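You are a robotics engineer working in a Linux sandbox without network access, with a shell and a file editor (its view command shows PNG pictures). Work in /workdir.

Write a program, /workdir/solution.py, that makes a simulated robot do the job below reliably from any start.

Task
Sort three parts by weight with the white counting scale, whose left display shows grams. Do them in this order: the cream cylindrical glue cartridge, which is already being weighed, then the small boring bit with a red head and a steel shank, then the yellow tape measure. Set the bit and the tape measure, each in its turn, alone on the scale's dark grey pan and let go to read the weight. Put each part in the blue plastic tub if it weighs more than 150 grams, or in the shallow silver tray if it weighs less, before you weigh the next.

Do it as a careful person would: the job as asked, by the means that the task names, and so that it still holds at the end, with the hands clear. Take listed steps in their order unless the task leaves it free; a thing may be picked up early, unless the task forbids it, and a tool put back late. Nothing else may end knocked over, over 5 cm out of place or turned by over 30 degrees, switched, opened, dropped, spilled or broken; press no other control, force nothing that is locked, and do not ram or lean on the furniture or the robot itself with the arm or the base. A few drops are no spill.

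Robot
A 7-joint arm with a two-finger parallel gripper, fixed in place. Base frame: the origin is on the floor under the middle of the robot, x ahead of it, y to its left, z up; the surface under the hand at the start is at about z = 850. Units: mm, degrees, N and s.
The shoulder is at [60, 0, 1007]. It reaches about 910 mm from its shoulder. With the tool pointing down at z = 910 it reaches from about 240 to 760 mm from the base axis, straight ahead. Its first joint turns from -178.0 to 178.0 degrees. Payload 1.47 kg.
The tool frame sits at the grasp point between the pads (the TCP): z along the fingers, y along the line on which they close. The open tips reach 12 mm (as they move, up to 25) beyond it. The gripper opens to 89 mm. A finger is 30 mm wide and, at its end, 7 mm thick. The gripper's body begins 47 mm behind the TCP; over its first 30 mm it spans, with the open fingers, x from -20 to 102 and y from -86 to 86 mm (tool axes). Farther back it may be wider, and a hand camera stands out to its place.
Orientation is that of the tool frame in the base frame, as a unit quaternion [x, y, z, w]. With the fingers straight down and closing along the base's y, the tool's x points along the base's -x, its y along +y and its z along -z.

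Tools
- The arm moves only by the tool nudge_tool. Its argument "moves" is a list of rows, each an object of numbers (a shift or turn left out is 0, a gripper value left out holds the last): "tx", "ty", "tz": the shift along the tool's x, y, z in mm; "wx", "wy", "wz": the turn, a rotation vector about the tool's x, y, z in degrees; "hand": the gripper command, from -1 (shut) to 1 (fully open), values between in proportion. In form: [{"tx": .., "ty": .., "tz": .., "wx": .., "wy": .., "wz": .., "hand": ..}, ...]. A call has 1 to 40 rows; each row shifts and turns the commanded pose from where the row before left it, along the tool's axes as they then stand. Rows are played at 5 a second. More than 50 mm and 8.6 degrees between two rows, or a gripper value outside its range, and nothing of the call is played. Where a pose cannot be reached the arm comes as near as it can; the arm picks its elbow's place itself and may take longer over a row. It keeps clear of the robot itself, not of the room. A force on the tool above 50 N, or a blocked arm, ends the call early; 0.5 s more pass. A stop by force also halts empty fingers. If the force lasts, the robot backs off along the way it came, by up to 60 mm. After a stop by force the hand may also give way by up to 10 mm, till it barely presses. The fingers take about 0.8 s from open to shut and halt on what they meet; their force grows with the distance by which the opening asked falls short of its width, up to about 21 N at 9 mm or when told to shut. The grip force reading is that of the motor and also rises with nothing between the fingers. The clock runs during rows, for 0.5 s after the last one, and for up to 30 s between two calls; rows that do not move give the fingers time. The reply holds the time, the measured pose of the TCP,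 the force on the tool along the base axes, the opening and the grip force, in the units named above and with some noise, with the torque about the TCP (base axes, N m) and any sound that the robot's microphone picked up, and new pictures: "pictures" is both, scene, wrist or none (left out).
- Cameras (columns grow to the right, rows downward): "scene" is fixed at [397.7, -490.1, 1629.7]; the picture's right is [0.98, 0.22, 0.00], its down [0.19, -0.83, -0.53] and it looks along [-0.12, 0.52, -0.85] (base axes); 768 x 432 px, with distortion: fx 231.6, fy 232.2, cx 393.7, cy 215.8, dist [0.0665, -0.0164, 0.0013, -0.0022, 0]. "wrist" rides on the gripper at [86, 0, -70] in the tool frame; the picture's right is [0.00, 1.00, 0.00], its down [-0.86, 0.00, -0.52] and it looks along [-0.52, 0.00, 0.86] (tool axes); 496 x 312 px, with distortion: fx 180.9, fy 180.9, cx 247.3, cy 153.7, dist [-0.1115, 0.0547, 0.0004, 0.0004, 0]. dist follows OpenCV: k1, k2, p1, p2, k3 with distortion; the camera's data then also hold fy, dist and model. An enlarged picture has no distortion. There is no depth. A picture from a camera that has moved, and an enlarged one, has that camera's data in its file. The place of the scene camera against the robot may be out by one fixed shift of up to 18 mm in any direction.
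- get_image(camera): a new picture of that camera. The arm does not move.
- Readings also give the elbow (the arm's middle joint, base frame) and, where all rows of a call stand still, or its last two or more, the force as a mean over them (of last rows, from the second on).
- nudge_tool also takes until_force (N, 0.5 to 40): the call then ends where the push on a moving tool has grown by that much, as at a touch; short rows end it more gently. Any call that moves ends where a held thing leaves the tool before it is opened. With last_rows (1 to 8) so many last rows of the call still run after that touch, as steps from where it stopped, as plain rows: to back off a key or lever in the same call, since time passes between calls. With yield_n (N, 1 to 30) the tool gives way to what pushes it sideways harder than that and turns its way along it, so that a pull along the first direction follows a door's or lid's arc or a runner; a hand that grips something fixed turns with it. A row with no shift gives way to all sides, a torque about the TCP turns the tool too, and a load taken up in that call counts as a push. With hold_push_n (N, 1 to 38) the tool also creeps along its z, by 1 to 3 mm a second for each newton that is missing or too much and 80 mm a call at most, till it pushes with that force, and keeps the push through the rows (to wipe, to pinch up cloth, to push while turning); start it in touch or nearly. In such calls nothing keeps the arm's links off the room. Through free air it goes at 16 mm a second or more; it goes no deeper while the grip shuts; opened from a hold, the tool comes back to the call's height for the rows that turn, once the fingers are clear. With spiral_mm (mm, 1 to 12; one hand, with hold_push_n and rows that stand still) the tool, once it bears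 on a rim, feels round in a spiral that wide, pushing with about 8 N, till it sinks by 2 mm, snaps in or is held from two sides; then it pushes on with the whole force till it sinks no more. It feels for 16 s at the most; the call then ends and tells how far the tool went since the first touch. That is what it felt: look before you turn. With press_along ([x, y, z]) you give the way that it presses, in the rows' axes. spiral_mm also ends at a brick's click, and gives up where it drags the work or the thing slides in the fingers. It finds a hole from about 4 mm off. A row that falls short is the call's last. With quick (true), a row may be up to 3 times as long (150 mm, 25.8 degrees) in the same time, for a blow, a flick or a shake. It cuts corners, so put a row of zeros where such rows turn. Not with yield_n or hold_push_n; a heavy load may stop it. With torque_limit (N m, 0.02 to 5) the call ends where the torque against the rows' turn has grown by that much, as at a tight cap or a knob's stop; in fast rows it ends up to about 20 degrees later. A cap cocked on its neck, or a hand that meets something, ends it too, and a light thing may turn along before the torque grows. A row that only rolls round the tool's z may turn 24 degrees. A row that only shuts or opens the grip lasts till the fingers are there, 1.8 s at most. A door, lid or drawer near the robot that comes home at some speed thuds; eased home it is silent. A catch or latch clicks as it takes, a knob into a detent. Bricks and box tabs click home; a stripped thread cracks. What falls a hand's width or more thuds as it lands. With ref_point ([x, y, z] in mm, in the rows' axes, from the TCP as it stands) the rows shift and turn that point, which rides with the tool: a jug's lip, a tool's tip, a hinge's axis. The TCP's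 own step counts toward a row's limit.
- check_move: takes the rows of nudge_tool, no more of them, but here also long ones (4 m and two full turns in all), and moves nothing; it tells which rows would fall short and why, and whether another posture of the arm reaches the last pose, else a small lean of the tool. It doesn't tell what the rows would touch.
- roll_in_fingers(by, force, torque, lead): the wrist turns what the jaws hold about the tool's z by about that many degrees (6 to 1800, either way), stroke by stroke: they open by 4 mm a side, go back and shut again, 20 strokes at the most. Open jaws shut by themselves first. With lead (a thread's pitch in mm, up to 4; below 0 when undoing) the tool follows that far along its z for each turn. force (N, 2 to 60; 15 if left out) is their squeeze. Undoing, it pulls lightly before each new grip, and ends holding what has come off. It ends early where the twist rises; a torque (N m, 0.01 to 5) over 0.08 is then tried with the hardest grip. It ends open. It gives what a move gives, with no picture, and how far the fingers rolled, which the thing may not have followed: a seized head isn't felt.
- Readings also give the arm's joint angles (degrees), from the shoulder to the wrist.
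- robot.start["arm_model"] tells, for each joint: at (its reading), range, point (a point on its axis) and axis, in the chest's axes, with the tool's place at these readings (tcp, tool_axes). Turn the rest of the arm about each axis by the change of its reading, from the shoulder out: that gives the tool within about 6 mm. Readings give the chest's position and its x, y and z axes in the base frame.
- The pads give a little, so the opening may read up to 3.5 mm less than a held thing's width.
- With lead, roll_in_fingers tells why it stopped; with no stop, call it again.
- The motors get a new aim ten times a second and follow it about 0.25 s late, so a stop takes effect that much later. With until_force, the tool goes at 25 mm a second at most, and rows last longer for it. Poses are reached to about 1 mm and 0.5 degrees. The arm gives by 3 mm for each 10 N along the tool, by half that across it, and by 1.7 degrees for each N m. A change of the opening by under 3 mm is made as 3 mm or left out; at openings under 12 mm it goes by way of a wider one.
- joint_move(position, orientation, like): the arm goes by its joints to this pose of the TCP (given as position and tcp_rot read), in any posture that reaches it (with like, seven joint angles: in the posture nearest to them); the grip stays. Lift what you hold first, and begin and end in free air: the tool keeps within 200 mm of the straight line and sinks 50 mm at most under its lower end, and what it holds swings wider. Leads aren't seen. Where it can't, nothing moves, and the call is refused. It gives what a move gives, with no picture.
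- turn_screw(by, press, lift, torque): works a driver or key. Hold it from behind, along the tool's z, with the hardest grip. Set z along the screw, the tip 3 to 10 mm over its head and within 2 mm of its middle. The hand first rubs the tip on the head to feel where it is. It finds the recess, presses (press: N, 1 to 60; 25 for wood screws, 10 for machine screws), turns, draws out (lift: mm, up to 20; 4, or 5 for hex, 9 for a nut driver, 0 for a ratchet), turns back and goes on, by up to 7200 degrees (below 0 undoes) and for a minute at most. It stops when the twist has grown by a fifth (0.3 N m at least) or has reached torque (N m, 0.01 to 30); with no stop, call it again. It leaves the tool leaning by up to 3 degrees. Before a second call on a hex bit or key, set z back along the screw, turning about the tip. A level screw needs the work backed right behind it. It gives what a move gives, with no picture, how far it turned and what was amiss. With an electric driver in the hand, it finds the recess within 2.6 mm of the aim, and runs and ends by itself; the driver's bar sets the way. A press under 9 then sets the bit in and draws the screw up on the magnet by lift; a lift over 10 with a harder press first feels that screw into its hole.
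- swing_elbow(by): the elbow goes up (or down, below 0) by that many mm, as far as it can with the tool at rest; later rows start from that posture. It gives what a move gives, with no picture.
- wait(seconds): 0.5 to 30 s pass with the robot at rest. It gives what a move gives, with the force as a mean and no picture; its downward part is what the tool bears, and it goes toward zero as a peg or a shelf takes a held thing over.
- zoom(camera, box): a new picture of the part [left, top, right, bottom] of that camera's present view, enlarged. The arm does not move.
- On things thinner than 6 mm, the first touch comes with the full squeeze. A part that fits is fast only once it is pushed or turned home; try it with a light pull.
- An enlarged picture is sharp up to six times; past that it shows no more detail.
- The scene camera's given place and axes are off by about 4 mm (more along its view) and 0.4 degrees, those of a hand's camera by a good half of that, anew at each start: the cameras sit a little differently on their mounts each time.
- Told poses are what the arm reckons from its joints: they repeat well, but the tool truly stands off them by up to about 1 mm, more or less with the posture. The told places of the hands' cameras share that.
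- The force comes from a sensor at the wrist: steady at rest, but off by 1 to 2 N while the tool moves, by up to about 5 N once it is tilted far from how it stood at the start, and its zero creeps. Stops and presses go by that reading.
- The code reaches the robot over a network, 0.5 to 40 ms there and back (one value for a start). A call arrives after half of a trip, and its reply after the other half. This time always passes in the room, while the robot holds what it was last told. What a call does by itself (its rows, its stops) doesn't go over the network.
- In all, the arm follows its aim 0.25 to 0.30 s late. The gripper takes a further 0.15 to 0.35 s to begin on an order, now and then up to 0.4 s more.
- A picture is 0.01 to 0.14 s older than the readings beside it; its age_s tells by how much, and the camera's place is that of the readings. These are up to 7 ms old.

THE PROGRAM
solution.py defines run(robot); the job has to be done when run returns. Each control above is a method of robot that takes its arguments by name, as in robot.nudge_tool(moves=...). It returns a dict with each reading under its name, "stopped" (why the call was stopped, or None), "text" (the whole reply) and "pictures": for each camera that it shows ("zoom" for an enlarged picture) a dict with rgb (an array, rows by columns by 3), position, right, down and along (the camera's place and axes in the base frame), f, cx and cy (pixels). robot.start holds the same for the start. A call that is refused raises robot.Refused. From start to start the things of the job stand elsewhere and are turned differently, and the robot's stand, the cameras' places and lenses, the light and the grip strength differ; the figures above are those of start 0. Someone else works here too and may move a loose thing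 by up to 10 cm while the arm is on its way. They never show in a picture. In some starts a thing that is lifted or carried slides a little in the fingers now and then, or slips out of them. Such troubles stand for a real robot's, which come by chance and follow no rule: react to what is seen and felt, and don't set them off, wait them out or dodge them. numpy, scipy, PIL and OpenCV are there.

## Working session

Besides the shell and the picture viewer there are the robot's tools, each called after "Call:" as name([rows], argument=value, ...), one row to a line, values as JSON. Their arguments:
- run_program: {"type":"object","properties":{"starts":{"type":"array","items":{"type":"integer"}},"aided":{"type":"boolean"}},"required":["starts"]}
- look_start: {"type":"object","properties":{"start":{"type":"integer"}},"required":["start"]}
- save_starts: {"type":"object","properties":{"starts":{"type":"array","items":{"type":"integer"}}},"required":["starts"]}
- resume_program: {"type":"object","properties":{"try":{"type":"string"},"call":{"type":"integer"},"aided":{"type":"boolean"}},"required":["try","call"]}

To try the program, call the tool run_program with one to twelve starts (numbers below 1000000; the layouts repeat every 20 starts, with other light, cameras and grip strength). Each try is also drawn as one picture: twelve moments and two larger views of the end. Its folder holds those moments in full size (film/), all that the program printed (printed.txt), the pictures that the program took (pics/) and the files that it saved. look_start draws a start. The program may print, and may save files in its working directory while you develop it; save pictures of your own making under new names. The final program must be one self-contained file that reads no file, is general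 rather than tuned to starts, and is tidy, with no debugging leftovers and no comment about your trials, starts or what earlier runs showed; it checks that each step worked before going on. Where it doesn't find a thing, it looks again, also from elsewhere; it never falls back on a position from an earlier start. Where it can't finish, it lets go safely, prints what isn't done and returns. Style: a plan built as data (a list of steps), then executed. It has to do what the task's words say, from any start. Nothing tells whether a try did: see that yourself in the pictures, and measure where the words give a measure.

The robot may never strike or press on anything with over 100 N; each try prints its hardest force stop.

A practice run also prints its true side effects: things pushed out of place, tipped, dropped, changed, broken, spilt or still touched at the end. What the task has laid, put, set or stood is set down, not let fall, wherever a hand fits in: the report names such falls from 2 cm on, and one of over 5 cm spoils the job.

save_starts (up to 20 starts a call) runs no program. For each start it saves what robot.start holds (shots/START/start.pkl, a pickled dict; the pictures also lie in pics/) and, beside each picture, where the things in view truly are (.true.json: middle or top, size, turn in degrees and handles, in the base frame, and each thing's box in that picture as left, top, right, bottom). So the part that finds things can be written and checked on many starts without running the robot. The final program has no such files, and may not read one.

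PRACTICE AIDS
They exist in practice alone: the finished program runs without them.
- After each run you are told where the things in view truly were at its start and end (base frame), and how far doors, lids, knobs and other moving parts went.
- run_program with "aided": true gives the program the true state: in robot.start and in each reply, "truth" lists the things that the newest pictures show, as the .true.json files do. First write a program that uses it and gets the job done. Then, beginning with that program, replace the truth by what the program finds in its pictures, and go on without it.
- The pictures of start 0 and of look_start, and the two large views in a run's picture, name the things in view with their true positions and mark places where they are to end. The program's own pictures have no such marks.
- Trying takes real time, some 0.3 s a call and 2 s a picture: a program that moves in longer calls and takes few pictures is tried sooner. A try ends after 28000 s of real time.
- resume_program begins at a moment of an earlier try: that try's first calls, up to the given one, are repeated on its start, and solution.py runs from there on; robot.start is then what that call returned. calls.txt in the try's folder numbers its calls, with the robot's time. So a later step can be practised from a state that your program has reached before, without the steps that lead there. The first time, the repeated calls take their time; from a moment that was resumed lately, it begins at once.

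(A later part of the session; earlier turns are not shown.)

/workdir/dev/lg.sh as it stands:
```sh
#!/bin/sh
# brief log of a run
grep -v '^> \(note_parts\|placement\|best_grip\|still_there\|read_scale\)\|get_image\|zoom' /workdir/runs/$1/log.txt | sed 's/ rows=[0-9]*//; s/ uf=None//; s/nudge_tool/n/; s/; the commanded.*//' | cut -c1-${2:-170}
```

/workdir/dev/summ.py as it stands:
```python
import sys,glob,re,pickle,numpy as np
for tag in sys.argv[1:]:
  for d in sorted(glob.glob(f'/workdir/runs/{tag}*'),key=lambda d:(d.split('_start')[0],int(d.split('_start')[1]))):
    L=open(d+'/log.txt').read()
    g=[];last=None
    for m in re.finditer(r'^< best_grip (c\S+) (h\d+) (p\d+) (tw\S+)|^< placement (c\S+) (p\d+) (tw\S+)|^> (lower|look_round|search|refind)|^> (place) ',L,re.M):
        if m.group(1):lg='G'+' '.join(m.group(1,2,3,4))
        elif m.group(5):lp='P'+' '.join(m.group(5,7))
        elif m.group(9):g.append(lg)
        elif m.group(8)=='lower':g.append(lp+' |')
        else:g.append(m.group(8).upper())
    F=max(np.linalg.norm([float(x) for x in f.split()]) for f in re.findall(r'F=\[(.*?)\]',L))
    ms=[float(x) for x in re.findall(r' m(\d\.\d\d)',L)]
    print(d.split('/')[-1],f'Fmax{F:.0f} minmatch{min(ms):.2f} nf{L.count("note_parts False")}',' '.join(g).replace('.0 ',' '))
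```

Call:
run_program(starts=[44,45,46,47,49,51,52,54,55,56,57,58])

```text
start 44: the program ran to its end; ended at 281 s after 152 calls; force stops 0; side effects: none; picture: runs/012_start44/film.png
truly, at the start (base frame, mm): glue cartridge middle [660.0, 63.0, 966.0], turned -50.0 degrees; picking tub middle [670.0, -230.0, 885.0], turned -180.0 degrees; hinge boring bit middle [459.0, 223.0, 881.0], turned 100.0 degrees; scale pan top [690.0, 50.0, 936.0], turned -90.0 degrees; drip tray middle [437.0, -649.0, 870.0], turned -129.0 degrees; tape measure middle [382.0, -308.0, 867.0], turned 118.0 degrees; piece weight dial middle [438.0, -50.0, 895.0], turned to -0.0 degrees (shut -60.0, open 60.0)
truly, at the end (base frame, mm): glue cartridge middle [620.0, -229.0, 884.0], turned -92.0 degrees; picking tub middle [670.0, -230.0, 885.0], turned -180.0 degrees; hinge boring bit middle [438.0, -650.0, 885.0], turned -50.0 degrees; scale pan top [690.0, 50.0, 936.0], turned -90.0 degrees; drip tray middle [437.0, -649.0, 870.0], turned -129.0 degrees; tape measure middle [710.0, -208.0, 871.0], turned -126.0 degrees; piece weight dial middle [438.0, -50.0, 895.0], turned to -0.0 degrees (shut -60.0, open 60.0); tare button middle [490.0, 140.0, 944.0], slid to -0.0 (shut 0.0, open 4.0)
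truly, parts that move: piece weight dial turns from -60 (shut) to 60 (open) degrees: -0 at the start, -0 to -0 on the way, -0 at the end; tare button slides from 0 (shut) to 4 (open) mm: -0 at the start, -0 to -0 on the way, -0 at the end; scale pan slides from -2 (shut) to 8 (open) mm: 0.2 at the start, -0 to 0.2 on the way, -0 at the end; print button slides from 0 (shut) to 4 (open) mm: -0 at the start, -0 to -0 on the way, -0 at the end; printer lid turns from 0 (shut) to 95 (open) degrees: -0 at the start, -0 to -0 on the way, -0 at the end
glue cartridge: 197 g, for the tub
boring bit: 90 g, for the tray
tape measure: 200 g, for the tub

start 45: the program ran to its end; ended at 299 s after 161 calls; force stops 0; side effects: none; picture: runs/012_start45/film.png
truly, at the start (base frame, mm): glue cartridge middle [543.0, 112.0, 966.0], turned -134.0 degrees; picking tub middle [620.0, -130.0, 885.0], turned 180.0 degrees; hinge boring bit middle [429.0, 454.0, 881.0], turned -177.0 degrees; scale pan top [640.0, 150.0, 936.0], turned -90.0 degrees; drip tray middle [526.0, -430.0, 870.0], turned 50.0 degrees; tape measure middle [337.0, -1.0, 867.0], turned -58.0 degrees; piece weight dial middle [388.0, 50.0, 895.0], turned to -0.0 degrees (shut -60.0, open 60.0); tare button middle [440.0, 240.0, 944.0], slid to -0.0 (shut 0.0, open 4.0); scale pan middle [640.0, 150.0, 930.0], slid to 0.2 (shut -2.0, open 8.0); counting scale middle [600.0, 150.0, 894.0], turned -90.0 degrees
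truly, at the end (base frame, mm): glue cartridge middle [569.0, -128.0, 884.0], turned -175.0 degrees; picking tub middle [620.0, -130.0, 885.0], turned 180.0 degrees; hinge boring bit middle [527.0, -430.0, 885.0], turned 65.0 degrees; scale pan top [640.0, 150.0, 936.0], turned -90.0 degrees; drip tray middle [526.0, -430.0, 870.0], turned 50.0 degrees; tape measure middle [668.0, -130.0, 871.0], turned -147.0 degrees; piece weight dial middle [388.0, 50.0, 895.0], turned to -0.0 degrees (shut -60.0, open 60.0)
truly, parts that move: piece weight dial turns from -60 (shut) to 60 (open) degrees: -0 at the start, -0 to -0 on the way, -0 at the end; tare button slides from 0 (shut) to 4 (open) mm: -0 at the start, -0 to -0 on the way, -0 at the end; scale pan slides from -2 (shut) to 8 (open) mm: 0.2 at the start, -0 to 0.5 on the way, -0 at the end; print button slides from 0 (shut) to 4 (open) mm: -0 at the start, -0 to -0 on the way, -0 at the end; repair wax stick drawer slides from 0 (shut) to 440 (open) mm: 0 at the start, 0 to 0 on the way, 0 at the end; printer lid turns from 0 (shut) to 95 (open) degrees: -0 at the start, -0 to -0 on the way, -0 at the end; third bottom right small parts cabinet drawer slides from 0 (shut) to 125 (open) mm: 0 at the start, 0 to 0 on the way, 0 at the end
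glue cartridge: 197 g, for the tub
boring bit: 90 g, for the tray
tape measure: 200 g, for the tub

start 46: the program ran to its end; ended at 345 s after 187 calls; force stops 0; side effects: none; picture: runs/012_start46/film.png
truly, at the start (base frame, mm): glue cartridge middle [741.0, 191.0, 966.0], turned -136.0 degrees; picking tub middle [674.0, -165.0, 885.0], turned 11.0 degrees; hinge boring bit middle [492.0, 523.0, 881.0], turned -44.0 degrees; scale pan top [740.0, 150.0, 936.0], turned -90.0 degrees; drip tray middle [570.0, -503.0, 870.0], turned 171.0 degrees; tape measure middle [464.0, -320.0, 867.0], turned 27.0 degrees; tare button middle [540.0, 240.0, 944.0], slid to -0.0 (shut 0.0, open 4.0); piece weight dial middle [488.0, 50.0, 895.0], turned to -0.0 degrees (shut -60.0, open 60.0)
truly, at the end (base frame, mm): glue cartridge middle [704.0, -161.0, 884.0], turned 167.0 degrees; picking tub middle [674.0, -165.0, 885.0], turned 12.0 degrees; hinge boring bit middle [570.0, -505.0, 885.0], turned -179.0 degrees; scale pan top [740.0, 150.0, 936.0], turned -90.0 degrees; drip tray middle [570.0, -503.0, 870.0], turned 171.0 degrees; tape measure middle [625.0, -176.0, 871.0], turned 73.0 degrees; piece weight dial middle [488.0, 50.0, 895.0], turned to -0.0 degrees (shut -60.0, open 60.0)
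truly, parts that move: tare button slides from 0 (shut) to 4 (open) mm: -0 at the start, -0 to -0 on the way, -0 at the end; piece weight dial turns from -60 (shut) to 60 (open) degrees: -0 at the start, -0 to -0 on the way, -0 at the end; scale pan slides from -2 (shut) to 8 (open) mm: 0.2 at the start, -0 to 0.2 on the way, -0 at the end; print button slides from 0 (shut) to 4 (open) mm: -0 at the start, -0 to -0 on the way, -0 at the end; printer lid turns from 0 (shut) to 95 (open) degrees: -0 at the start, -0 to -0 on the way, -0 at the end; third bottom third small parts cabinet drawer slides from 0 (shut) to 125 (open) mm: 0 at the start, 0 to 0 on the way, 0 at the end; repair wax stick drawer slides from 0 (shut) to 440 (open) mm: 0 at the start, 0 to 0 on the way, 0 at the end; gauge plunger slides from 0 (shut) to 45 (open) mm: -0 at the start, -0 to -0 on the way, -0 at the end
glue cartridge: 197 g, for the tub
trying again: stopped in row 16: the held thing left the tool; the commanded pose is now the measured one
trying again: it did not stay on the pan
boring bit: 90 g, for the tray
trying again: stopped in row 5: the held thing left the tool; the commanded pose is now the measured one
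tape measure: 200 g, for the tub

start 47: the program ran to its end; ended at 318 s after 178 calls; force stops 0; side effects: none; picture: runs/012_start47/film.png
truly, at the start (base frame, mm): glue cartridge middle [719.0, 187.0, 966.0], turned 71.0 degrees; picking tub middle [670.0, -180.0, 885.0], turned -180.0 degrees; hinge boring bit middle [414.0, 109.0, 881.0], turned -2.0 degrees; scale pan top [690.0, 100.0, 936.0], turned -90.0 degrees; drip tray middle [595.0, -451.0, 870.0], turned 85.0 degrees; tape measure middle [491.0, -113.0, 867.0], turned 0.0 degrees; piece weight dial middle [438.0, 0.0, 895.0], turned to -0.0 degrees (shut -60.0, open 60.0)
truly, at the end (base frame, mm): glue cartridge middle [720.0, -175.0, 884.0], turned 55.0 degrees; picking tub middle [670.0, -180.0, 885.0], turned -180.0 degrees; hinge boring bit middle [597.0, -446.0, 885.0], turned -39.0 degrees; scale pan top [690.0, 100.0, 936.0], turned -90.0 degrees; drip tray middle [595.0, -451.0, 870.0], turned 85.0 degrees; tape measure middle [633.0, -178.0, 871.0], turned -45.0 degrees; piece weight dial middle [438.0, 0.0, 895.0], turned to -0.0 degrees (shut -60.0, open 60.0)
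truly, parts that move: piece weight dial turns from -60 (shut) to 60 (open) degrees: -0 at the start, -0 to -0 on the way, -0 at the end; tare button slides from 0 (shut) to 4 (open) mm: -0 at the start, -0 to -0 on the way, -0 at the end; scale pan slides from -2 (shut) to 8 (open) mm: 0.2 at the start, -0 to 0.2 on the way, -0 at the end; print button slides from 0 (shut) to 4 (open) mm: -0 at the start, -0 to -0 on the way, -0 at the end; printer lid turns from 0 (shut) to 95 (open) degrees: -0 at the start, -0 to -0 on the way, -0 at the end; third bottom second small parts cabinet drawer slides from 0 (shut) to 125 (open) mm: 0 at the start, 0 to 0 on the way, 0 at the end; repair wax stick drawer slides from 0 (shut) to 440 (open) mm: 0 at the start, 0 to 0 on the way, 0 at the end; third bottom right small parts cabinet drawer slides from 0 (shut) to 125 (open) mm: 0 at the start, 0 to 0 on the way, 0 at the end
glue cartridge: 197 g, for the tub
boring bit: 90 g, for the tray
trying again: stopped in row 6: the held thing left the tool; the commanded pose is now the measured one
tape measure: 200 g, for the tub

start 49: the program ran to its end; ended at 270 s after 150 calls; force stops 0; side effects: none; picture: runs/012_start49/film.png
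truly, at the start (base frame, mm): glue cartridge middle [736.0, 19.0, 966.0], turned -152.0 degrees; picking tub middle [720.0, -180.0, 885.0], turned -180.0 degrees; hinge boring bit middle [410.0, 123.0, 881.0], turned -20.0 degrees; scale pan top [740.0, 100.0, 936.0], turned -90.0 degrees; drip tray middle [733.0, -473.0, 870.0], turned -5.0 degrees; tape measure middle [411.0, -53.0, 867.0], turned 14.0 degrees; piece weight dial middle [488.0, 0.0, 895.0], turned to -0.0 degrees (shut -60.0, open 60.0)
truly, at the end (base frame, mm): glue cartridge middle [691.0, -179.0, 884.0], turned 161.0 degrees; picking tub middle [720.0, -180.0, 885.0], turned -180.0 degrees; hinge boring bit middle [706.0, -469.0, 885.0], turned -74.0 degrees; scale pan top [740.0, 100.0, 936.0], turned -90.0 degrees; drip tray middle [733.0, -473.0, 870.0], turned -5.0 degrees; tape measure middle [782.0, -199.0, 871.0], turned -46.0 degrees; piece weight dial middle [488.0, 0.0, 895.0], turned to -0.0 degrees (shut -60.0, open 60.0); tare button middle [540.0, 190.0, 944.0], slid to -0.0 (shut 0.0, open 4.0); counting scale middle [700.0, 100.0, 894.0], turned -90.0 degrees; scale pan middle [740.0, 100.0, 930.0], slid to -0.0 (shut -2.0, open 8.0)
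truly, parts that move: piece weight dial turns from -60 (shut) to 60 (open) degrees: -0 at the start, -0 to -0 on the way, -0 at the end; tare button slides from 0 (shut) to 4 (open) mm: -0 at the start, -0 to -0 on the way, -0 at the end; scale pan slides from -2 (shut) to 8 (open) mm: 0.2 at the start, -0 to 0.2 on the way, -0 at the end; print button slides from 0 (shut) to 4 (open) mm: -0 at the start, -0 to -0 on the way, -0 at the end; printer lid turns from 0 (shut) to 95 (open) degrees: -0 at the start, -0 to -0 on the way, -0 at the end; repair wax stick drawer slides from 0 (shut) to 440 (open) mm: 0 at the start, 0 to 0 on the way, 0 at the end
glue cartridge: 197 g, for the tub
boring bit: 90 g, for the tray
tape measure: 200 g, for the tub

start 51: the program ran to its end; ended at 290 s after 162 calls; force stops 0; side effects: none; picture: runs/012_start51/film.png
truly, at the start (base frame, mm): glue cartridge middle [648.0, 65.0, 966.0], turned -82.0 degrees; picking tub middle [620.0, -180.0, 885.0], turned -180.0 degrees; hinge boring bit middle [305.0, 557.0, 881.0], turned -94.0 degrees; scale pan top [640.0, 100.0, 936.0], turned -90.0 degrees; drip tray middle [435.0, -454.0, 870.0], turned -48.0 degrees; tape measure middle [342.0, -144.0, 867.0], turned -118.0 degrees; tare button middle [440.0, 190.0, 944.0], slid to -0.0 (shut 0.0, open 4.0); print button middle [554.0, 415.0, 931.0], slid to -0.0 (shut 0.0, open 4.0)
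truly, at the end (base frame, mm): glue cartridge middle [572.0, -180.0, 884.0], turned -120.0 degrees; picking tub middle [620.0, -180.0, 885.0], turned -180.0 degrees; hinge boring bit middle [435.0, -455.0, 885.0], turned 167.0 degrees; scale pan top [640.0, 100.0, 936.0], turned -90.0 degrees; drip tray middle [435.0, -454.0, 870.0], turned -48.0 degrees; tape measure middle [663.0, -180.0, 871.0], turned -48.0 degrees; piece weight dial middle [388.0, 0.0, 895.0], turned to -0.0 degrees (shut -60.0, open 60.0); scale pan middle [640.0, 100.0, 930.0], slid to -0.0 (shut -2.0, open 8.0); counting scale middle [600.0, 100.0, 894.0], turned -90.0 degrees
truly, parts that move: tare button slides from 0 (shut) to 4 (open) mm: -0 at the start, -0 to -0 on the way, -0 at the end; print button slides from 0 (shut) to 4 (open) mm: -0 at the start, -0 to -0 on the way, -0 at the end; piece weight dial turns from -60 (shut) to 60 (open) degrees: -0 at the start, -0 to -0 on the way, -0 at the end; scale pan slides from -2 (shut) to 8 (open) mm: 0.2 at the start, -0 to 0.2 on the way, -0 at the end; printer lid turns from 0 (shut) to 95 (open) degrees: -0 at the start, -0 to -0 on the way, -0 at the end; gauge plunger slides from 0 (shut) to 45 (open) mm: -0 at the start, -0 to -0 on the way, -0 at the end
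glue cartridge: 197 g, for the tub
trying again: stopped in row 9: the held thing left the tool; the commanded pose is now the measured one
boring bit: 90 g, for the tray
tape measure: 200 g, for the tub

start 52: the program ran to its end; ended at 292 s after 156 calls; force stops 0; side effects: none; picture: runs/012_start52/film.png
truly, at the start (base frame, mm): glue cartridge middle [652.0, 249.0, 966.0], turned -105.0 degrees; picking tub middle [615.0, -250.0, 885.0], turned -75.0 degrees; hinge boring bit middle [573.0, 394.0, 881.0], turned 68.0 degrees; scale pan top [640.0, 150.0, 936.0], turned -90.0 degrees; drip tray middle [527.0, -540.0, 870.0], turned -130.0 degrees; tape measure middle [434.0, -224.0, 867.0], turned 102.0 degrees; piece weight dial middle [388.0, 50.0, 895.0], turned to -0.0 degrees (shut -60.0, open 60.0)
truly, at the end (base frame, mm): glue cartridge middle [627.0, -298.0, 884.0], turned -168.0 degrees; picking tub middle [615.0, -250.0, 885.0], turned -75.0 degrees; hinge boring bit middle [528.0, -540.0, 885.0], turned -27.0 degrees; scale pan top [640.0, 150.0, 936.0], turned -90.0 degrees; drip tray middle [527.0, -540.0, 870.0], turned -130.0 degrees; tape measure middle [605.0, -210.0, 871.0], turned 153.0 degrees; piece weight dial middle [388.0, 50.0, 895.0], turned to -0.0 degrees (shut -60.0, open 60.0)
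truly, parts that move: piece weight dial turns from -60 (shut) to 60 (open) degrees: -0 at the start, -0 to -0 on the way, -0 at the end; scale pan slides from -2 (shut) to 8 (open) mm: 0.2 at the start, -0 to 0.2 on the way, -0 at the end; tare button slides from 0 (shut) to 4 (open) mm: -0 at the start, -0 to -0 on the way, -0 at the end; print button slides from 0 (shut) to 4 (open) mm: -0 at the start, -0 to -0 on the way, -0 at the end; printer lid turns from 0 (shut) to 95 (open) degrees: -0 at the start, -0 to -0 on the way, -0 at the end; third bottom second small parts cabinet drawer slides from 0 (shut) to 125 (open) mm: 0 at the start, 0 to 0 on the way, 0 at the end; repair wax stick drawer slides from 0 (shut) to 440 (open) mm: 0 at the start, 0 to 0 on the way, 0 at the end; third bottom third small parts cabinet drawer slides from 0 (shut) to 125 (open) mm: 0 at the start, 0 to 0 on the way, 0 at the end
glue cartridge: 197 g, for the tub
boring bit: 90 g, for the tray
tape measure: 200 g, for the tub

start 54: the program ran to its end; ended at 307 s after 170 calls; force stops 0; side effects: none; picture: runs/012_start54/film.png
truly, at the start (base frame, mm): glue cartridge middle [551.0, 149.0, 967.0], turned 114.0 degrees; picking tub middle [636.0, -159.0, 885.0], turned -4.0 degrees; hinge boring bit middle [465.0, 494.0, 881.0], turned 169.0 degrees; scale pan top [690.0, 100.0, 936.0], turned -90.0 degrees; drip tray middle [554.0, -450.0, 870.0], turned -100.0 degrees; tape measure middle [398.0, -139.0, 867.0], turned 172.0 degrees; piece weight dial middle [438.0, 0.0, 895.0], turned to -0.0 degrees (shut -60.0, open 60.0); tare button middle [490.0, 190.0, 944.0], slid to -0.0 (shut 0.0, open 4.0); scale pan middle [690.0, 100.0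, 930.0], slid to 0.1 (shut -2.0, open 8.0); counting scale middle [650.0, 100.0, 894.0], turned -90.0 degrees
truly, at the end (base frame, mm): glue cartridge middle [585.0, -156.0, 884.0], turned 70.0 degrees; picking tub middle [636.0, -159.0, 885.0], turned -4.0 degrees; hinge boring bit middle [556.0, -452.0, 885.0], turned 101.0 degrees; scale pan top [690.0, 100.0, 936.0], turned -90.0 degrees; drip tray middle [554.0, -450.0, 870.0], turned -100.0 degrees; tape measure middle [674.0, -162.0, 871.0], turned 136.0 degrees; piece weight dial middle [438.0, 0.0, 895.0], turned to -0.0 degrees (shut -60.0, open 60.0); tare button middle [490.0, 190.0, 944.0], slid to -0.0 (shut 0.0, open 4.0); scale pan middle [690.0, 100.0, 930.0], slid to -0.0 (shut -2.0, open 8.0); counting scale middle [650.0, 100.0, 894.0], turned -90.0 degrees
truly, parts that move: piece weight dial turns from -60 (shut) to 60 (open) degrees: -0 at the start, -0 to -0 on the way, -0 at the end; tare button slides from 0 (shut) to 4 (open) mm: -0 at the start, -0 to -0 on the way, -0 at the end; scale pan slides from -2 (shut) to 8 (open) mm: 0.1 at the start, -0 to 0.2 on the way, -0 at the end; print button slides from 0 (shut) to 4 (open) mm: -0 at the start, -0 to -0 on the way, -0 at the end; printer lid turns from 0 (shut) to 95 (open) degrees: -0 at the start, -0 to -0 on the way, -0 at the end
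glue cartridge: 200 g, for the tub
boring bit: 90 g, for the tray
tape measure: 200 g, for the tub

start 55: the program ran to its end; ended at 320 s after 171 calls; force stops 0; side effects: none; picture: runs/012_start55/film.png
truly, at the start (base frame, mm): glue cartridge middle [549.0, 5.0, 967.0], turned 157.0 degrees; picking tub middle [670.0, -180.0, 885.0], turned -180.0 degrees; hinge boring bit middle [385.0, 465.0, 881.0], turned 36.0 degrees; scale pan top [690.0, 100.0, 936.0], turned -90.0 degrees; drip tray middle [463.0, -611.0, 870.0], turned 169.0 degrees; tape measure middle [398.0, -198.0, 867.0], turned 60.0 degrees
truly, at the end (base frame, mm): glue cartridge middle [618.0, -181.0, 884.0], turned 124.0 degrees; picking tub middle [670.0, -180.0, 885.0], turned -180.0 degrees; hinge boring bit middle [431.0, -608.0, 885.0], turned -76.0 degrees; scale pan top [690.0, 100.0, 936.0], turned -90.0 degrees; drip tray middle [463.0, -611.0, 870.0], turned 169.0 degrees; tape measure middle [701.0, -178.0, 871.0], turned 131.0 degrees; piece weight dial middle [438.0, 0.0, 895.0], turned to -0.0 degrees (shut -60.0, open 60.0)
truly, parts that move: piece weight dial turns from -60 (shut) to 60 (open) degrees: -0 at the start, -0 to -0 on the way, -0 at the end; tare button slides from 0 (shut) to 4 (open) mm: -0 at the start, -0 to -0 on the way, -0 at the end; scale pan slides from -2 (shut) to 8 (open) mm: 0.1 at the start, -0 to 0.2 on the way, -0 at the end; print button slides from 0 (shut) to 4 (open) mm: -0 at the start, -0 to -0 on the way, -0 at the end; repair wax stick drawer slides from 0 (shut) to 440 (open) mm: 0 at the start, 0 to 0 on the way, 0 at the end; third bottom right small parts cabinet drawer slides from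 0 (shut) to 125 (open) mm: 0 at the start, 0 to 0 on the way, 0 at the end; third bottom third small parts cabinet drawer slides from 0 (shut) to 125 (open) mm: 0 at the start, 0 to 0 on the way, 0 at the end; printer lid turns from 0 (shut) to 95 (open) degrees: -0 at the start, -0 to -0 on the way, -0 at the end
glue cartridge: 200 g, for the tub
boring bit: 90 g, for the tray
tape measure: 200 g, for the tub

start 56: the program ran to its end; ended at 320 s after 172 calls; force stops 0; side effects: none; picture: runs/012_start56/film.png
truly, at the start (base frame, mm): glue cartridge middle [570.0, 164.0, 966.0], turned -154.0 degrees; picking tub middle [670.0, -130.0, 885.0], turned -180.0 degrees; hinge boring bit middle [569.0, 341.0, 881.0], turned -113.0 degrees; scale pan top [690.0, 150.0, 936.0], turned -90.0 degrees; drip tray middle [577.0, -609.0, 870.0], turned 34.0 degrees; tape measure middle [364.0, -217.0, 867.0], turned 145.0 degrees; piece weight dial middle [438.0, 50.0, 895.0], turned to -0.0 degrees (shut -60.0, open 60.0); tare button middle [490.0, 240.0, 944.0], slid to -0.0 (shut 0.0, open 4.0)
truly, at the end (base frame, mm): glue cartridge middle [710.0, -128.0, 884.0], turned 149.0 degrees; picking tub middle [670.0, -130.0, 885.0], turned -180.0 degrees; hinge boring bit middle [579.0, -610.0, 885.0], turned 123.0 degrees; scale pan top [690.0, 150.0, 936.0], turned -90.0 degrees; drip tray middle [577.0, -609.0, 870.0], turned 34.0 degrees; tape measure middle [621.0, -128.0, 871.0], turned -147.0 degrees; piece weight dial middle [438.0, 50.0, 895.0], turned to -0.0 degrees (shut -60.0, open 60.0); tare button middle [490.0, 240.0, 944.0], slid to -0.0 (shut 0.0, open 4.0); scale pan middle [690.0, 150.0, 930.0], slid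 to -0.0 (shut -2.0, open 8.0); counting scale middle [650.0, 150.0, 894.0], turned -90.0 degrees
truly, parts that move: piece weight dial turns from -60 (shut) to 60 (open) degrees: -0 at the start, -0 to -0 on the way, -0 at the end; tare button slides from 0 (shut) to 4 (open) mm: -0 at the start, -0 to -0 on the way, -0 at the end; scale pan slides from -2 (shut) to 8 (open) mm: 0.2 at the start, -0 to 0.3 on the way, -0 at the end; print button slides from 0 (shut) to 4 (open) mm: -0 at the start, -0 to -0 on the way, -0 at the end; printer lid turns from 0 (shut) to 95 (open) degrees: -0 at the start, -0 to -0 on the way, -0 at the end; third bottom third small parts cabinet drawer slides from 0 (shut) to 125 (open) mm: 0 at the start, 0 to 0 on the way, 0 at the end; third bottom right small parts cabinet drawer slides from 0 (shut) to 125 (open) mm: 0 at the start, 0 to 0 on the way, 0 at the end
glue cartridge: 200 g, for the tub
boring bit: 90 g, for the tray
tape measure: 200 g, for the tub

start 57: the program ran to its end; ended at 275 s after 153 calls; force stops 0; side effects: none; picture: runs/012_start57/film.png
truly, at the start (base frame, mm): glue cartridge middle [612.0, 28.0, 966.0], turned -96.0 degrees; picking tub middle [541.0, -229.0, 885.0], turned 102.0 degrees; hinge boring bit middle [531.0, 282.0, 881.0], turned -14.0 degrees; drip tray middle [446.0, -495.0, 870.0], turned 171.0 degrees; tape measure middle [341.0, -256.0, 867.0], turned 77.0 degrees; tare button middle [440.0, 190.0, 944.0], slid to -0.0 (shut 0.0, open 4.0); print button middle [554.0, 415.0, 931.0], slid to -0.0 (shut 0.0, open 4.0); printer lid middle [669.0, 470.0, 966.0], turned to -0.0 degrees (shut 0.0, open 95.0); scale pan middle [640.0, 100.0, 930.0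], slid to 0.2 (shut -2.0, open 8.0); counting scale middle [600.0, 100.0, 894.0], turned -90.0 degrees; label printer middle [630.0, 470.0, 901.0], turned -90.0 degrees; piece weight dial middle [388.0, 0.0, 895.0], turned to -0.0 degrees (shut -60.0, open 60.0)
truly, at the end (base frame, mm): glue cartridge middle [549.0, -268.0, 884.0], turned -139.0 degrees; picking tub middle [541.0, -229.0, 885.0], turned 102.0 degrees; hinge boring bit middle [445.0, -494.0, 885.0], turned -159.0 degrees; scale pan top [640.0, 100.0, 936.0], turned -90.0 degrees; drip tray middle [446.0, -495.0, 870.0], turned 171.0 degrees; tape measure middle [535.0, -189.0, 871.0], turned 47.0 degrees; piece weight dial middle [388.0, 0.0, 895.0], turned to -0.0 degrees (shut -60.0, open 60.0); scale pan middle [640.0, 100.0, 930.0], slid to -0.0 (shut -2.0, open 8.0); counting scale middle [600.0, 100.0, 894.0], turned -90.0 degrees; tare button middle [440.0, 190.0, 944.0], slid to -0.0 (shut 0.0, open 4.0)
truly, parts that move: tare button slides from 0 (shut) to 4 (open) mm: -0 at the start, -0 to -0 on the way, -0 at the end; print button slides from 0 (shut) to 4 (open) mm: -0 at the start, -0 to -0 on the way, -0 at the end; printer lid turns from 0 (shut) to 95 (open) degrees: -0 at the start, -0 to -0 on the way, -0 at the end; scale pan slides from -2 (shut) to 8 (open) mm: 0.2 at the start, -0 to 0.2 on the way, -0 at the end; piece weight dial turns from -60 (shut) to 60 (open) degrees: -0 at the start, -0 to -0 on the way, -0 at the end; third bottom right small parts cabinet drawer slides from 0 (shut) to 125 (open) mm: 0 at the start, 0 to 0 on the way, 0 at the end; third bottom third small parts cabinet drawer slides from 0 (shut) to 125 (open) mm: 0 at the start, 0 to 0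 on the way, 0 at the end; third bottom second small parts cabinet drawer slides from 0 (shut) to 125 (open) mm: 0 at the start, 0 to 0 on the way, 0 at the end
glue cartridge: 197 g, for the tub
boring bit: 90 g, for the tray
tape measure: 200 g, for the tub

start 58: the program ran to its end; ended at 280 s after 153 calls; force stops 0; side effects: none; picture: runs/012_start58/film.png
truly, at the start (base frame, mm): glue cartridge middle [737.0, 190.0, 966.0], turned -24.0 degrees; picking tub middle [670.0, -180.0, 885.0], turned -180.0 degrees; hinge boring bit middle [422.0, 500.0, 881.0], turned -102.0 degrees; scale pan top [690.0, 100.0, 936.0], turned -90.0 degrees; drip tray middle [646.0, -543.0, 870.0], turned -105.0 degrees; tape measure middle [419.0, -211.0, 867.0], turned 83.0 degrees; tare button middle [490.0, 190.0, 944.0], slid to -0.0 (shut 0.0, open 4.0); piece weight dial middle [438.0, 0.0, 895.0], turned to -0.0 degrees (shut -60.0, open 60.0); counting scale middle [650.0, 100.0, 894.0], turned -90.0 degrees; scale pan middle [690.0, 100.0, 930.0], slid to 0.2 (shut -2.0, open 8.0)
truly, at the end (base frame, mm): glue cartridge middle [701.0, -179.0, 884.0], turned -101.0 degrees; picking tub middle [670.0, -180.0, 885.0], turned -180.0 degrees; hinge boring bit middle [649.0, -543.0, 885.0], turned 165.0 degrees; scale pan top [690.0, 100.0, 936.0], turned -90.0 degrees; drip tray middle [646.0, -543.0, 870.0], turned -105.0 degrees; tape measure middle [622.0, -178.0, 871.0], turned 56.0 degrees; piece weight dial middle [438.0, 0.0, 895.0], turned to -0.0 degrees (shut -60.0, open 60.0); tare button middle [490.0, 190.0, 944.0], slid to -0.0 (shut 0.0, open 4.0); scale pan middle [690.0, 100.0, 930.0], slid to -0.0 (shut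 -2.0, open 8.0); counting scale middle [650.0, 100.0, 894.0], turned -90.0 degrees
truly, parts that move: tare button slides from 0 (shut) to 4 (open) mm: -0 at the start, -0 to -0 on the way, -0 at the end; piece weight dial turns from -60 (shut) to 60 (open) degrees: -0 at the start, -0 to -0 on the way, -0 at the end; scale pan slides from -2 (shut) to 8 (open) mm: 0.2 at the start, -0 to 0.2 on the way, -0 at the end; print button slides from 0 (shut) to 4 (open) mm: -0 at the start, -0 to -0 on the way, -0 at the end; printer lid turns from 0 (shut) to 95 (open) degrees: -0 at the start, -0 to -0 on the way, -0 at the end; third bottom second small parts cabinet drawer slides from 0 (shut) to 125 (open) mm: 0 at the start, 0 to 0 on the way, 0 at the end; third bottom right small parts cabinet drawer slides from 0 (shut) to 125 (open) mm: 0 at the start, 0 to 0 on the way, 0 at the end; third bottom third small parts cabinet drawer slides from 0 (shut) to 125 (open) mm: 0 at the start, 0 to 0 on the way, 0 at the end
glue cartridge: 197 g, for the tub
boring bit: 90 g, for the tray
tape measure: 200 g, for the tub
```

```bash
cd /workdir/dev; python summ.py 012; ./lg.sh 012_start46 130 | awk '/weigh boring/,/PRINT boring/' | sed 's/ j=.*\]//' ; grep -c swing ../runs/012_*/log.txt | tr '\n' ' '; grep -h cpu ../runs/012_*/log.txt | tr '\n' ' '
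```

```text
012_start44 Fmax2 minmatch0.90 nf0 Gc0 h38 p0 tw0 Pc1.7 tw-13 | Gc6.9 h60 p0 tw60 Pc0 tw0 | Gc2.4 h46 p20 tw0 Pc0 tw0 | Gc0.3 h18 p0 tw-17 Pc0 tw0 | Gc1.2 h18 p10 tw1 Pc10.4 tw72 |
012_start45 Fmax3 minmatch0.87 nf0 Gc0 h38 p0 tw0 Pc1.7 tw-14 | Gc4.3 h46 p20 tw20 Pc0 tw0 | Gc0 h46 p0 tw0 Pc0 tw0 | LOOK_ROUND Gc16 h18 p50 tw82 Pc0 tw0 | Gc0.9 h18 p0 tw44 Pc7.6 tw44 |
012_start46 Fmax2 minmatch0.75 nf0 Gc2.4 h38 p20 tw0 Pc2.9 tw-31 | Gc1.5 h46 p10 tw-10 Gc8.7 h46 p0 tw60 Pc1 tw-0 | Gc1.2 h46 p10 tw0 Pc0 tw0 | Gc0.5 h18 p0 tw-25 Pc0 tw0 | Gc0 h18 p0 tw-0 Pc10.9 tw2 |
012_start47 Fmax2 minmatch0.77 nf0 Gc1.2 h38 p10 tw0 Pc1.7 tw14 | Gc5.2 h46 p10 tw-20 Pc0 tw0 | Gc1.2 h46 p10 tw0 Pc0 tw0 | LOOK_ROUND Gc16.3 h18 p40 tw29 Pc0 tw0 | Gc0.2 h18 p0 tw-11 Pc8.3 tw-29 |
012_start49 Fmax2 minmatch0.85 nf0 Gc1.2 h38 p10 tw0 Pc2.9 tw-29 | Gc0 h46 p0 tw0 Pc0 tw0 | Gc3.6 h46 p30 tw0 Pc0 tw1 | Gc1.7 h18 p10 tw23 Pc0 tw0 | Gc2.4 h18 p20 tw0 Pc13.7 tw-30 |
012_start51 Fmax3 minmatch0.85 nf0 Gc0 h38 p0 tw0 Pc1.7 tw-13 | Gc0 h46 p0 tw0 Gc0 h46 p0 tw0 Pc0 tw0 | Gc0 h46 p0 tw0 Pc0 tw0 | Gc0 h18 p0 tw0 Pc0 tw0 | Gc0 h18 p0 tw-0 Pc5.8 tw59 |
012_start52 Fmax2 minmatch0.84 nf0 Gc0 h38 p0 tw0 Pc1.7 tw-12 | LOOK_ROUND Gc31.3 h60 p40 tw10 Pc0 tw0 | Gc1.2 h46 p10 tw0 Pc0 tw0 | Gc0.9 h18 p0 tw45 Pc0 tw0 | Gc0 h18 p0 tw-0 Pc7.5 tw87 |
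012_start54 Fmax2 minmatch0.71 nf0 Gc0 h38 p0 tw0 Pc0 tw0 | Gc0 h38 p0 tw0 Pc1.7 tw-14 | Gc1.6 h46 p10 tw-20 Pc0 tw0 | Gc0 h46 p0 tw0 Pc0 tw0 | Gc0.3 h18 p0 tw15 Pc0 tw0 | Gc0 h18 p0 tw2 Pc8.4 tw-31 |
012_start55 Fmax2 minmatch0.72 nf0 Gc0 h38 p0 tw0 Pc0 tw0 | Gc0 h38 p0 tw0 Pc1.7 tw-14 | Gc0 h46 p0 tw0 Pc0 tw0 | Gc1.2 h46 p10 tw0 Pc0 tw2 | Gc0 h18 p0 tw2 Pc0 tw0 | Gc0 h18 p0 tw-1 Pc8 tw59 |
012_start56 Fmax3 minmatch0.73 nf0 Gc0 h38 p0 tw0 Pc0 tw0 | Gc0 h38 p0 tw0 Pc1.8 tw-14 | Pc1.9 tw-31 | Gc3.7 h46 p10 tw50 Pc0 tw0 | Gc3.6 h46 p30 tw0 Pc0 tw0 | Gc0 h18 p0 tw2 Pc0 tw0 | Gc0 h18 p0 tw1 Pc7.7 tw46 |
012_start57 Fmax2 minmatch0.84 nf0 Gc0 h38 p0 tw0 Pc1.5 tw-12 | Gc8.1 h60 p10 tw60 Pc0 tw0 | Gc0 h46 p0 tw0 Pc0 tw0 | Gc0.6 h18 p0 tw32 Pc0 tw0 | Gc0 h18 p0 tw-0 Pc8.9 tw-19 |
012_start58 Fmax2 minmatch0.90 nf0 Gc2.4 h38 p20 tw0 Pc3.2 tw-46 | Gc0 h46 p0 tw0 Pc0 tw0 | Gc3.6 h46 p30 tw0 Pc0 tw0 | Gc0.5 h18 p0 tw25 Pc0 tw0 | Gc0 h18 p0 tw-0 Pc11.1 tw-14 |
> weigh boring bit
> locate boring bit
   #41 n t=80.2 p=[448.5 472.2 990.9] w=88.7 F=[-0.4  0.1 -0. ]  
< note_parts True bori s0 [491.2 521.7 850.    0. ] m0.96
< placement c0.0 p10 tw0 [696.5 149.3 982. ] hover1033
< best_grip c1.5 h46 p10 tw-10 yaw40 hover957
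> pick boring bit scale
< placement c0.0 p10 tw0 [696.5 149.3 982. ] hover1033
< best_grip c1.5 h46 p10 tw-10 yaw40 hover957
   #43 n t=83.5 p=[491.4 521.4 957.1] w=88.7 F=[-0.5  0.2 -0. ]  
< note_parts True bori s0 [491.4 522.2 850.    0. ] m0.94
   #45 n t=85.2 p=[491.3 521.4 957.2] w=38.0 F=[-0.6  0.1  0. ]  
   #46 n t=86.8 p=[491.4 521.5 957.2] w=38.0 F=[-0.4  0.2 -0. ]  
   #47 n uf=5 t=89.9 p=[491.1 522.1 895.9] w=38.0 F=[-0.4  0.2  0. ]  
   #48 n t=91.5 p=[491.  522.1 895.8] w=9.9 F=[-0.5  0.2  0.1]  
   #49 n t=93.4 p=[492.  521.7 957.4] w=9.9 F=[-0.5 -0.  -1. ]  
> place scale
< placement c0.0 p10 tw0 [696.5 149.3 982. ] hover1033
   #50 n t=97.3 p=[ 623.8  283.1 1032.6] w=0.0 F=[-0.6  0.2  0. ] stopped in row 16: the held thing l
PRINT trying again: stopped in row 16: the held thing left the tool
> recover 
   #51 n t=98.5 p=[ 623.6  283.1 1032.8] w=18.0 F=[-0.4  0.1  0.1]  
   #52 n t=100.0 p=[ 623.6  283.1 1032.7] w=18.0 F=[-0.3  0.   0.1]  
   #53 n t=101.8 p=[ 623.6  283.1 1032.7] w=88.7 F=[-0.3  0.1  0.1]  
   #54 wait t=103.8 p=[ 623.6  283.1 1032.7] w=88.7 F=[-0.4  0.1  0.1]  
   #55 n t=108.4 p=[ 382.3  289.1 1020.7] w=88.7 F=[-0.4  0.2  0. ]  
   #58 wait t=109.7 p=[ 382.3  289.1 1020.7] w=88.7 F=[-0.3  0.2 -0.1]  
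< read_scale 0
> locate boring bit
   #60 n t=114.6 p=[ 567.3  254.8 1076.9] w=88.7 F=[-0.6  0.   0. ]  
< note_parts True bori s0 [601.6 322.2 850.    0. ] m0.75
PRINT trying again: it did not stay on the pan
> recover 
   #62 n t=115.5 p=[ 567.2  254.8 1077. ] w=88.7 F=[-0.6 -0.1  0. ]  
   #63 n t=117.0 p=[ 567.2  254.8 1077. ] w=88.7 F=[-0.6 -0.1  0. ]  
   #64 n t=117.8 p=[ 567.2  254.8 1077. ] w=88.7 F=[-0.6 -0.   0.1]  
   #65 wait t=119.8 p=[ 567.2  254.8 1077. ] w=88.7 F=[-0.6 -0.1  0.1]  
> locate boring bit
   #66 n t=121.8 p=[547.7 290.3 991.7] w=88.7 F=[-0.6 -0.   0.2]  
< note_parts True bori s0 [601.8 322.7 850.    0. ] m0.97
< placement c1.0 p0 tw-0 [686.5 149.3 982. ] hover1033
< best_grip c8.7 h46 p0 tw60 yaw91 hover973
> pick boring bit scale
< placement c1.0 p0 tw-0 [686.5 149.3 982. ] hover1033
< best_grip c8.7 h46 p0 tw60 yaw91 hover973
   #68 n t=126.5 p=[601.5 322.7 973.1] w=88.7 F=[-0.6  0.1  0. ]  
< note_parts True bori s0 [601.9 323.5 850.    0. ] m0.86
   #70 n t=128.2 p=[601.5 322.6 973.2] w=37.7 F=[-0.6  0.1 -0. ]  
   #71 n t=129.7 p=[601.6 322.6 973.2] w=37.7 F=[-0.7  0.1 -0. ]  
   #72 n uf=5 t=133.5 p=[601.8 323.3 896.1] w=37.7 F=[-0.4  0.4  0.2]  
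   #73 n t=134.9 p=[601.8 323.2 896. ] w=9.9 F=[-0.5  0.3  0.1]  
   #74 n t=137.0 p=[602.1 322.8 973.6] w=9.9 F=[-0.5  0.2 -1. ]  
> place scale
< placement c1.0 p0 tw-0 [686.5 149.3 982. ] hover1033
   #75 n t=142.4 p=[ 685.7  148.7 1033.5] w=9.9 F=[-0.5  0.3 -1.1]  
> lower 
   #76 n uf=2.5 t=146.9 p=[686.  148.6 981.8] w=9.9 F=[-0.5  0.   0.1] stopped in row 20: the force 
   #77 n t=148.1 p=[686.  148.6 981.8] w=28.1 F=[-0.3 -0.  -0.1]  
   #78 n t=149.7 p=[686.  148.5 981.9] w=28.1 F=[-0.3  0.1 -0.2]  
   #79 n t=151.2 p=[686.  148.5 981.9] w=88.4 F=[-0.3  0.1 -0.2]  
> locate boring bit
   #80 n t=153.4 p=[ 624.8  135.1 1076.2] w=88.4 F=[-0.3 -0.1 -0.1]  
< note_parts True bori s0 [686.3 147.1 936.    0. ] m0.94
   #82 n t=158.1 p=[ 382.2  180.4 1020.3] w=88.4 F=[-0.4  0.  -0.1]  
   #84 n t=165.6 p=[ 381.9  289.6 1019.7] w=88.4 F=[-0.6  0.  -0.1]  
   #87 wait t=166.8 p=[ 381.9  289.6 1019.7] w=88.4 F=[-0.5  0.  -0.2]  
< read_scale 90
> locate boring bit
   #89 n t=171.4 p=[ 624.8  132.9 1077.5] w=88.4 F=[-0.5 -0.3  0. ]  
< note_parts True bori s0 [686.1 147.4 936.    0. ] m0.95
PRINT boring bit: 90 g, for the tray
../runs/012_start44/log.txt:4 ../runs/012_start45/log.txt:7 ../runs/012_start46/log.txt:1 ../runs/012_start47/log.txt:6 ../runs/012_start49/log.txt:4 ../runs/012_start51/log.txt:4 ../runs/012_start52/log.txt:4 ../runs/012_start54/log.txt:4 ../runs/012_start55/log.txt:3 ../runs/012_start56/log.txt:3 ../runs/012_start57/log.txt:7 ../runs/012_start58/log.txt:5 cpu 22.8 cpu 24.2 cpu 27.8 cpu 24.5 cpu 24.2 cpu 23.8 cpu 24.9 cpu 25.3 cpu 25.7 cpu 27.0 cpu 22.7 cpu 24.5 
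```

View /workdir/runs/012_start46/film.png

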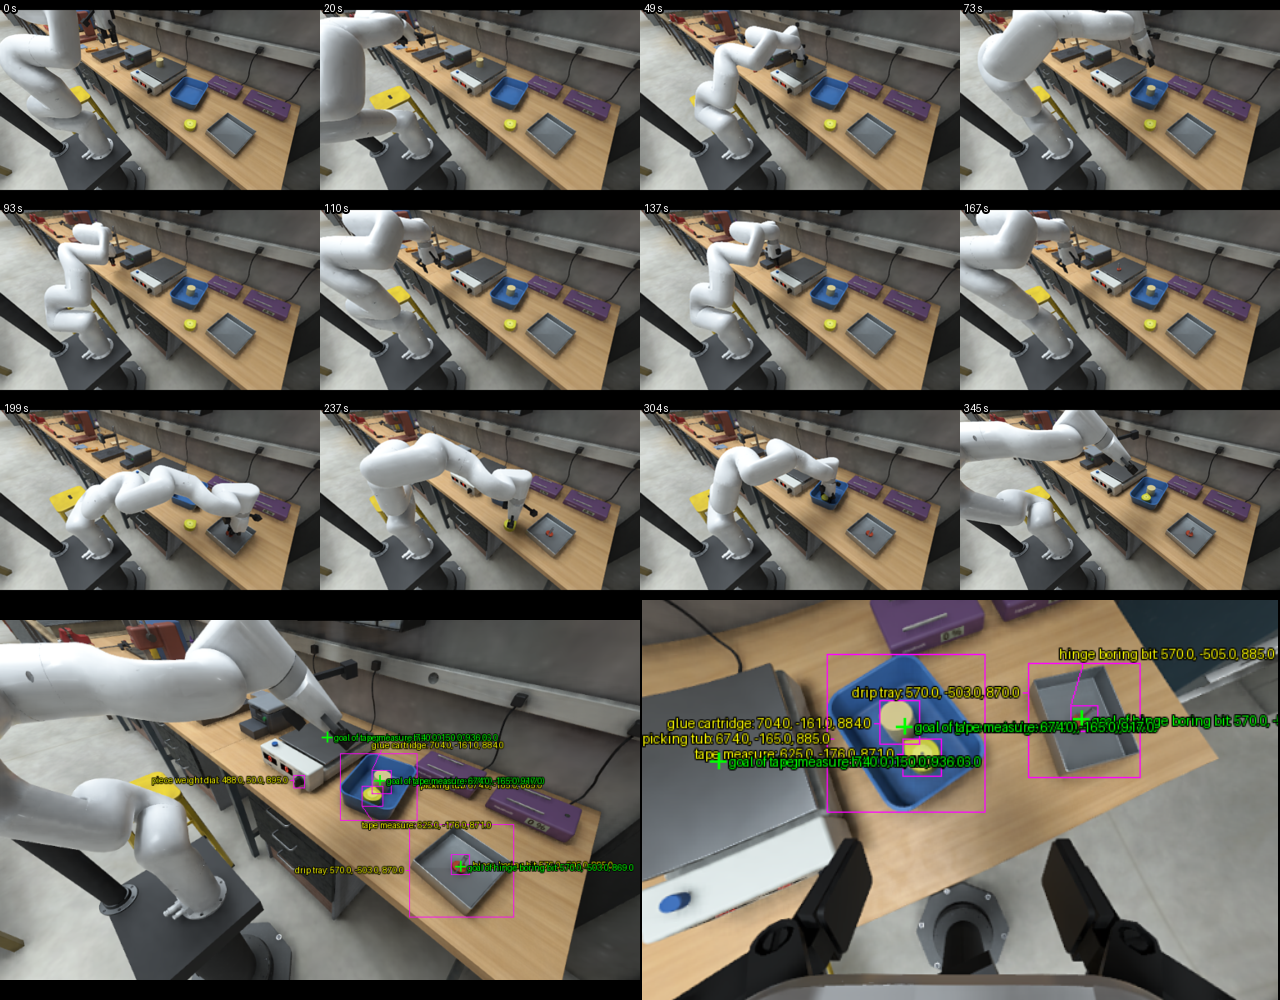

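```bash
cd /workdir/runs; for d in 0{08,09,10,11,12}_*; do grep -B4 -A12 "held thing left the tool; the commanded" $d/log.txt | grep -v '^PRINT\|^>\|placement\|best_grip\|get_image' | awk -v d=$d '/held thing/{print d, prev; print "    ",$0; f=1; next} f&&/note_parts/{print "    ",$0;f=0} {prev=$0}' | sed 's/ j=\[[^]]*\]//; s/ F=\[[^]]*\]//; s/nudge_tool//; s/: the held.*//; s/uf=None//' ; done; ./../dev/lg.sh 012_start56 120 | awk '/place tub/,/inspect/' | sed 's/ j=.*\]//' | head -24
```

```text
010_start0    #109  rows=1  t=185.6 p=[ 348.8 -257.9  872.8] w=66.0  
        #110  rows=7  t=187.3 p=[ 348.2 -257.3  928.6] w=36.8 stopped in row 6
     < note_parts True tape s0 [ 353.8 -262.3  850.   152.9] m0.97
011_start2    #47  rows=1  t=89.8 p=[406.8 106.5 895.4] w=10.0  
        #48  rows=8  t=91.3 p=[406.4 106.3 969.4] w=0.0 stopped in row 6
     < note_parts True bori s0 [406.8 106.1 850.    0. ] m0.95
011_start2    #60  rows=1  t=114.4 p=[407.4 106.2 895.6] w=9.6  
        #61  rows=8  t=116.0 p=[407.  106.8 970.8] w=0.0 stopped in row 7
     < note_parts True bori s0 [410.1  98.8 850.    0. ] m0.95
011_start2    #118  rows=1  t=227.6 p=[ 397.3 -242.5  872.7] w=66.0  
        #119  rows=7  t=229.2 p=[ 397.6 -242.5  929.6] w=54.4 stopped in row 7
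     < note_parts True tape s0 [ 399.7 -234.6  850.   213.1] m0.94
011_start3    #92  rows=1  t=181.3 p=[433.2 -52.2 872.1] w=68.7  
        #93  rows=7  t=183.6 p=[433.1 -52.7 929.1] w=24.0 stopped in row 7
     < note_parts True tape s0 [433.1 -54.6 850.   96.4] m0.98
011_start9    #36  rows=1  t=55.8 p=[735.3  19.1 974.5] w=62.0  
        #37  rows=7  t=57.2 p=[ 735.3   19.2 1041.6] w=51.1 stopped in row 6
     < note_parts True glue s0 [734.5  19.7 936.    0. ] m0.99
011_start9    #196  rows=7  t=321.6 p=[ 694.1  102.8 1015.2] w=67.3  
        #197  rows=17  t=325.6 p=[ 768.4 -192.4  975.3] w=15.5 stopped in row 15
     < note_parts True tape s0 [ 765.6 -163.2  854.   229.8] m0.97
012_start46    #49  rows=7  t=93.4 p=[492.  521.7 957.4] w=9.9  
        #50  rows=25  t=97.3 p=[ 623.8  283.1 1032.6] w=0.0 stopped in row 16
012_start46    #117  rows=1  t=223.1 p=[ 462.4 -323.9  872.6] w=66.7  
        #118  rows=7  t=224.7 p=[ 462.5 -323.8  925.6] w=9.6 stopped in row 5
     < note_parts True tape s0 [ 459.6 -323.4  850.    26.2] m0.97
012_start47    #78  rows=1  t=139.3 p=[620.4 145.8 982.4] w=9.8  
        #79  rows=7  t=140.7 p=[ 619.1  146.1 1042.9] w=0.0 stopped in row 6
     < note_parts True bori s0 [615.4 146.  936.    0. ] m0.98
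012_start51    #48  rows=7  t=87.4 p=[304.8 555.8 956.8] w=9.9  
        #49  rows=29  t=89.9 p=[386.5 429.  983.5] w=0.0 stopped in row 9
     < note_parts True bori s0 [359.3 473.3 850.    0. ] m0.89
> place tub
< placement c1.8 p0 tw-14 [ 619.7 -128.3  892. ] hover988
   #47 n t=79.9 p=[ 619.8 -127.8  988. ] w=60.8 F=[ 0.1 -0.1 -2.3]  
< still_there True
> lower 
   #49 n uf=2.5 t=86.8 p=[ 620.8 -128.   903.6] w=60.8 F=[ 0.6 -0.5 -2.2] stopped in row 3
   #50 n uf=2.5 t=87.7 p=[ 620.6 -127.9  903.7] w=60.8 F=[ 0.4 -0.4 -1.8] stopped in row 2
   #51 n t=89.9 p=[ 619.9 -128.8  987.8] w=60.8 F=[ 0.  -0.3 -1.9]  
< placement c1.9 p0 tw-31 [ 709.7 -128.9  892. ] hover988
   #52 n t=92.3 p=[ 709.7 -128.4  988.5] w=60.8 F=[-0.  -0.2 -2. ]  
< still_there True
> lower 
   #54 n uf=2.5 t=99.2 p=[ 710.6 -128.4  903.9] w=60.8 F=[ 0.6 -0.2 -1.8] stopped in row 3
   #55 n uf=2.5 t=100.1 p=[ 710.6 -128.4  903.9] w=60.8 F=[ 0.4 -0.2 -1.4] stopped in row 
   #56 n t=101.7 p=[ 710.7 -128.4  903.9] w=78.5 F=[ 0.3 -0.2 -0.6]  
   #57 n t=103.5 p=[ 709.9 -128.6  951.3] w=78.5 F=[ 0.  -0.2  0.2]  
   #58 n t=104.6 p=[ 709.9 -128.6  951.3] w=88.8 F=[ 0.1 -0.1  0.1]  
> inspect tub
> place tub
< placement c7.7 p0 tw46 [ 620.7 -128.3  876.2] hover987
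   #140 n t=268.8 p=[ 620.3 -127.6  984.7] w=66.5 F=[ 0.6 -0.3 -2.2]  
< still_there True
> lower 
   #142 n uf=2.5 t=276.9 p=[ 620.6 -127.9  877.4] w=66.0 F=[ 0.6 -0.5 -1.9] stopped in rgrep: 009_start0/log.txt: No such file or directory
```

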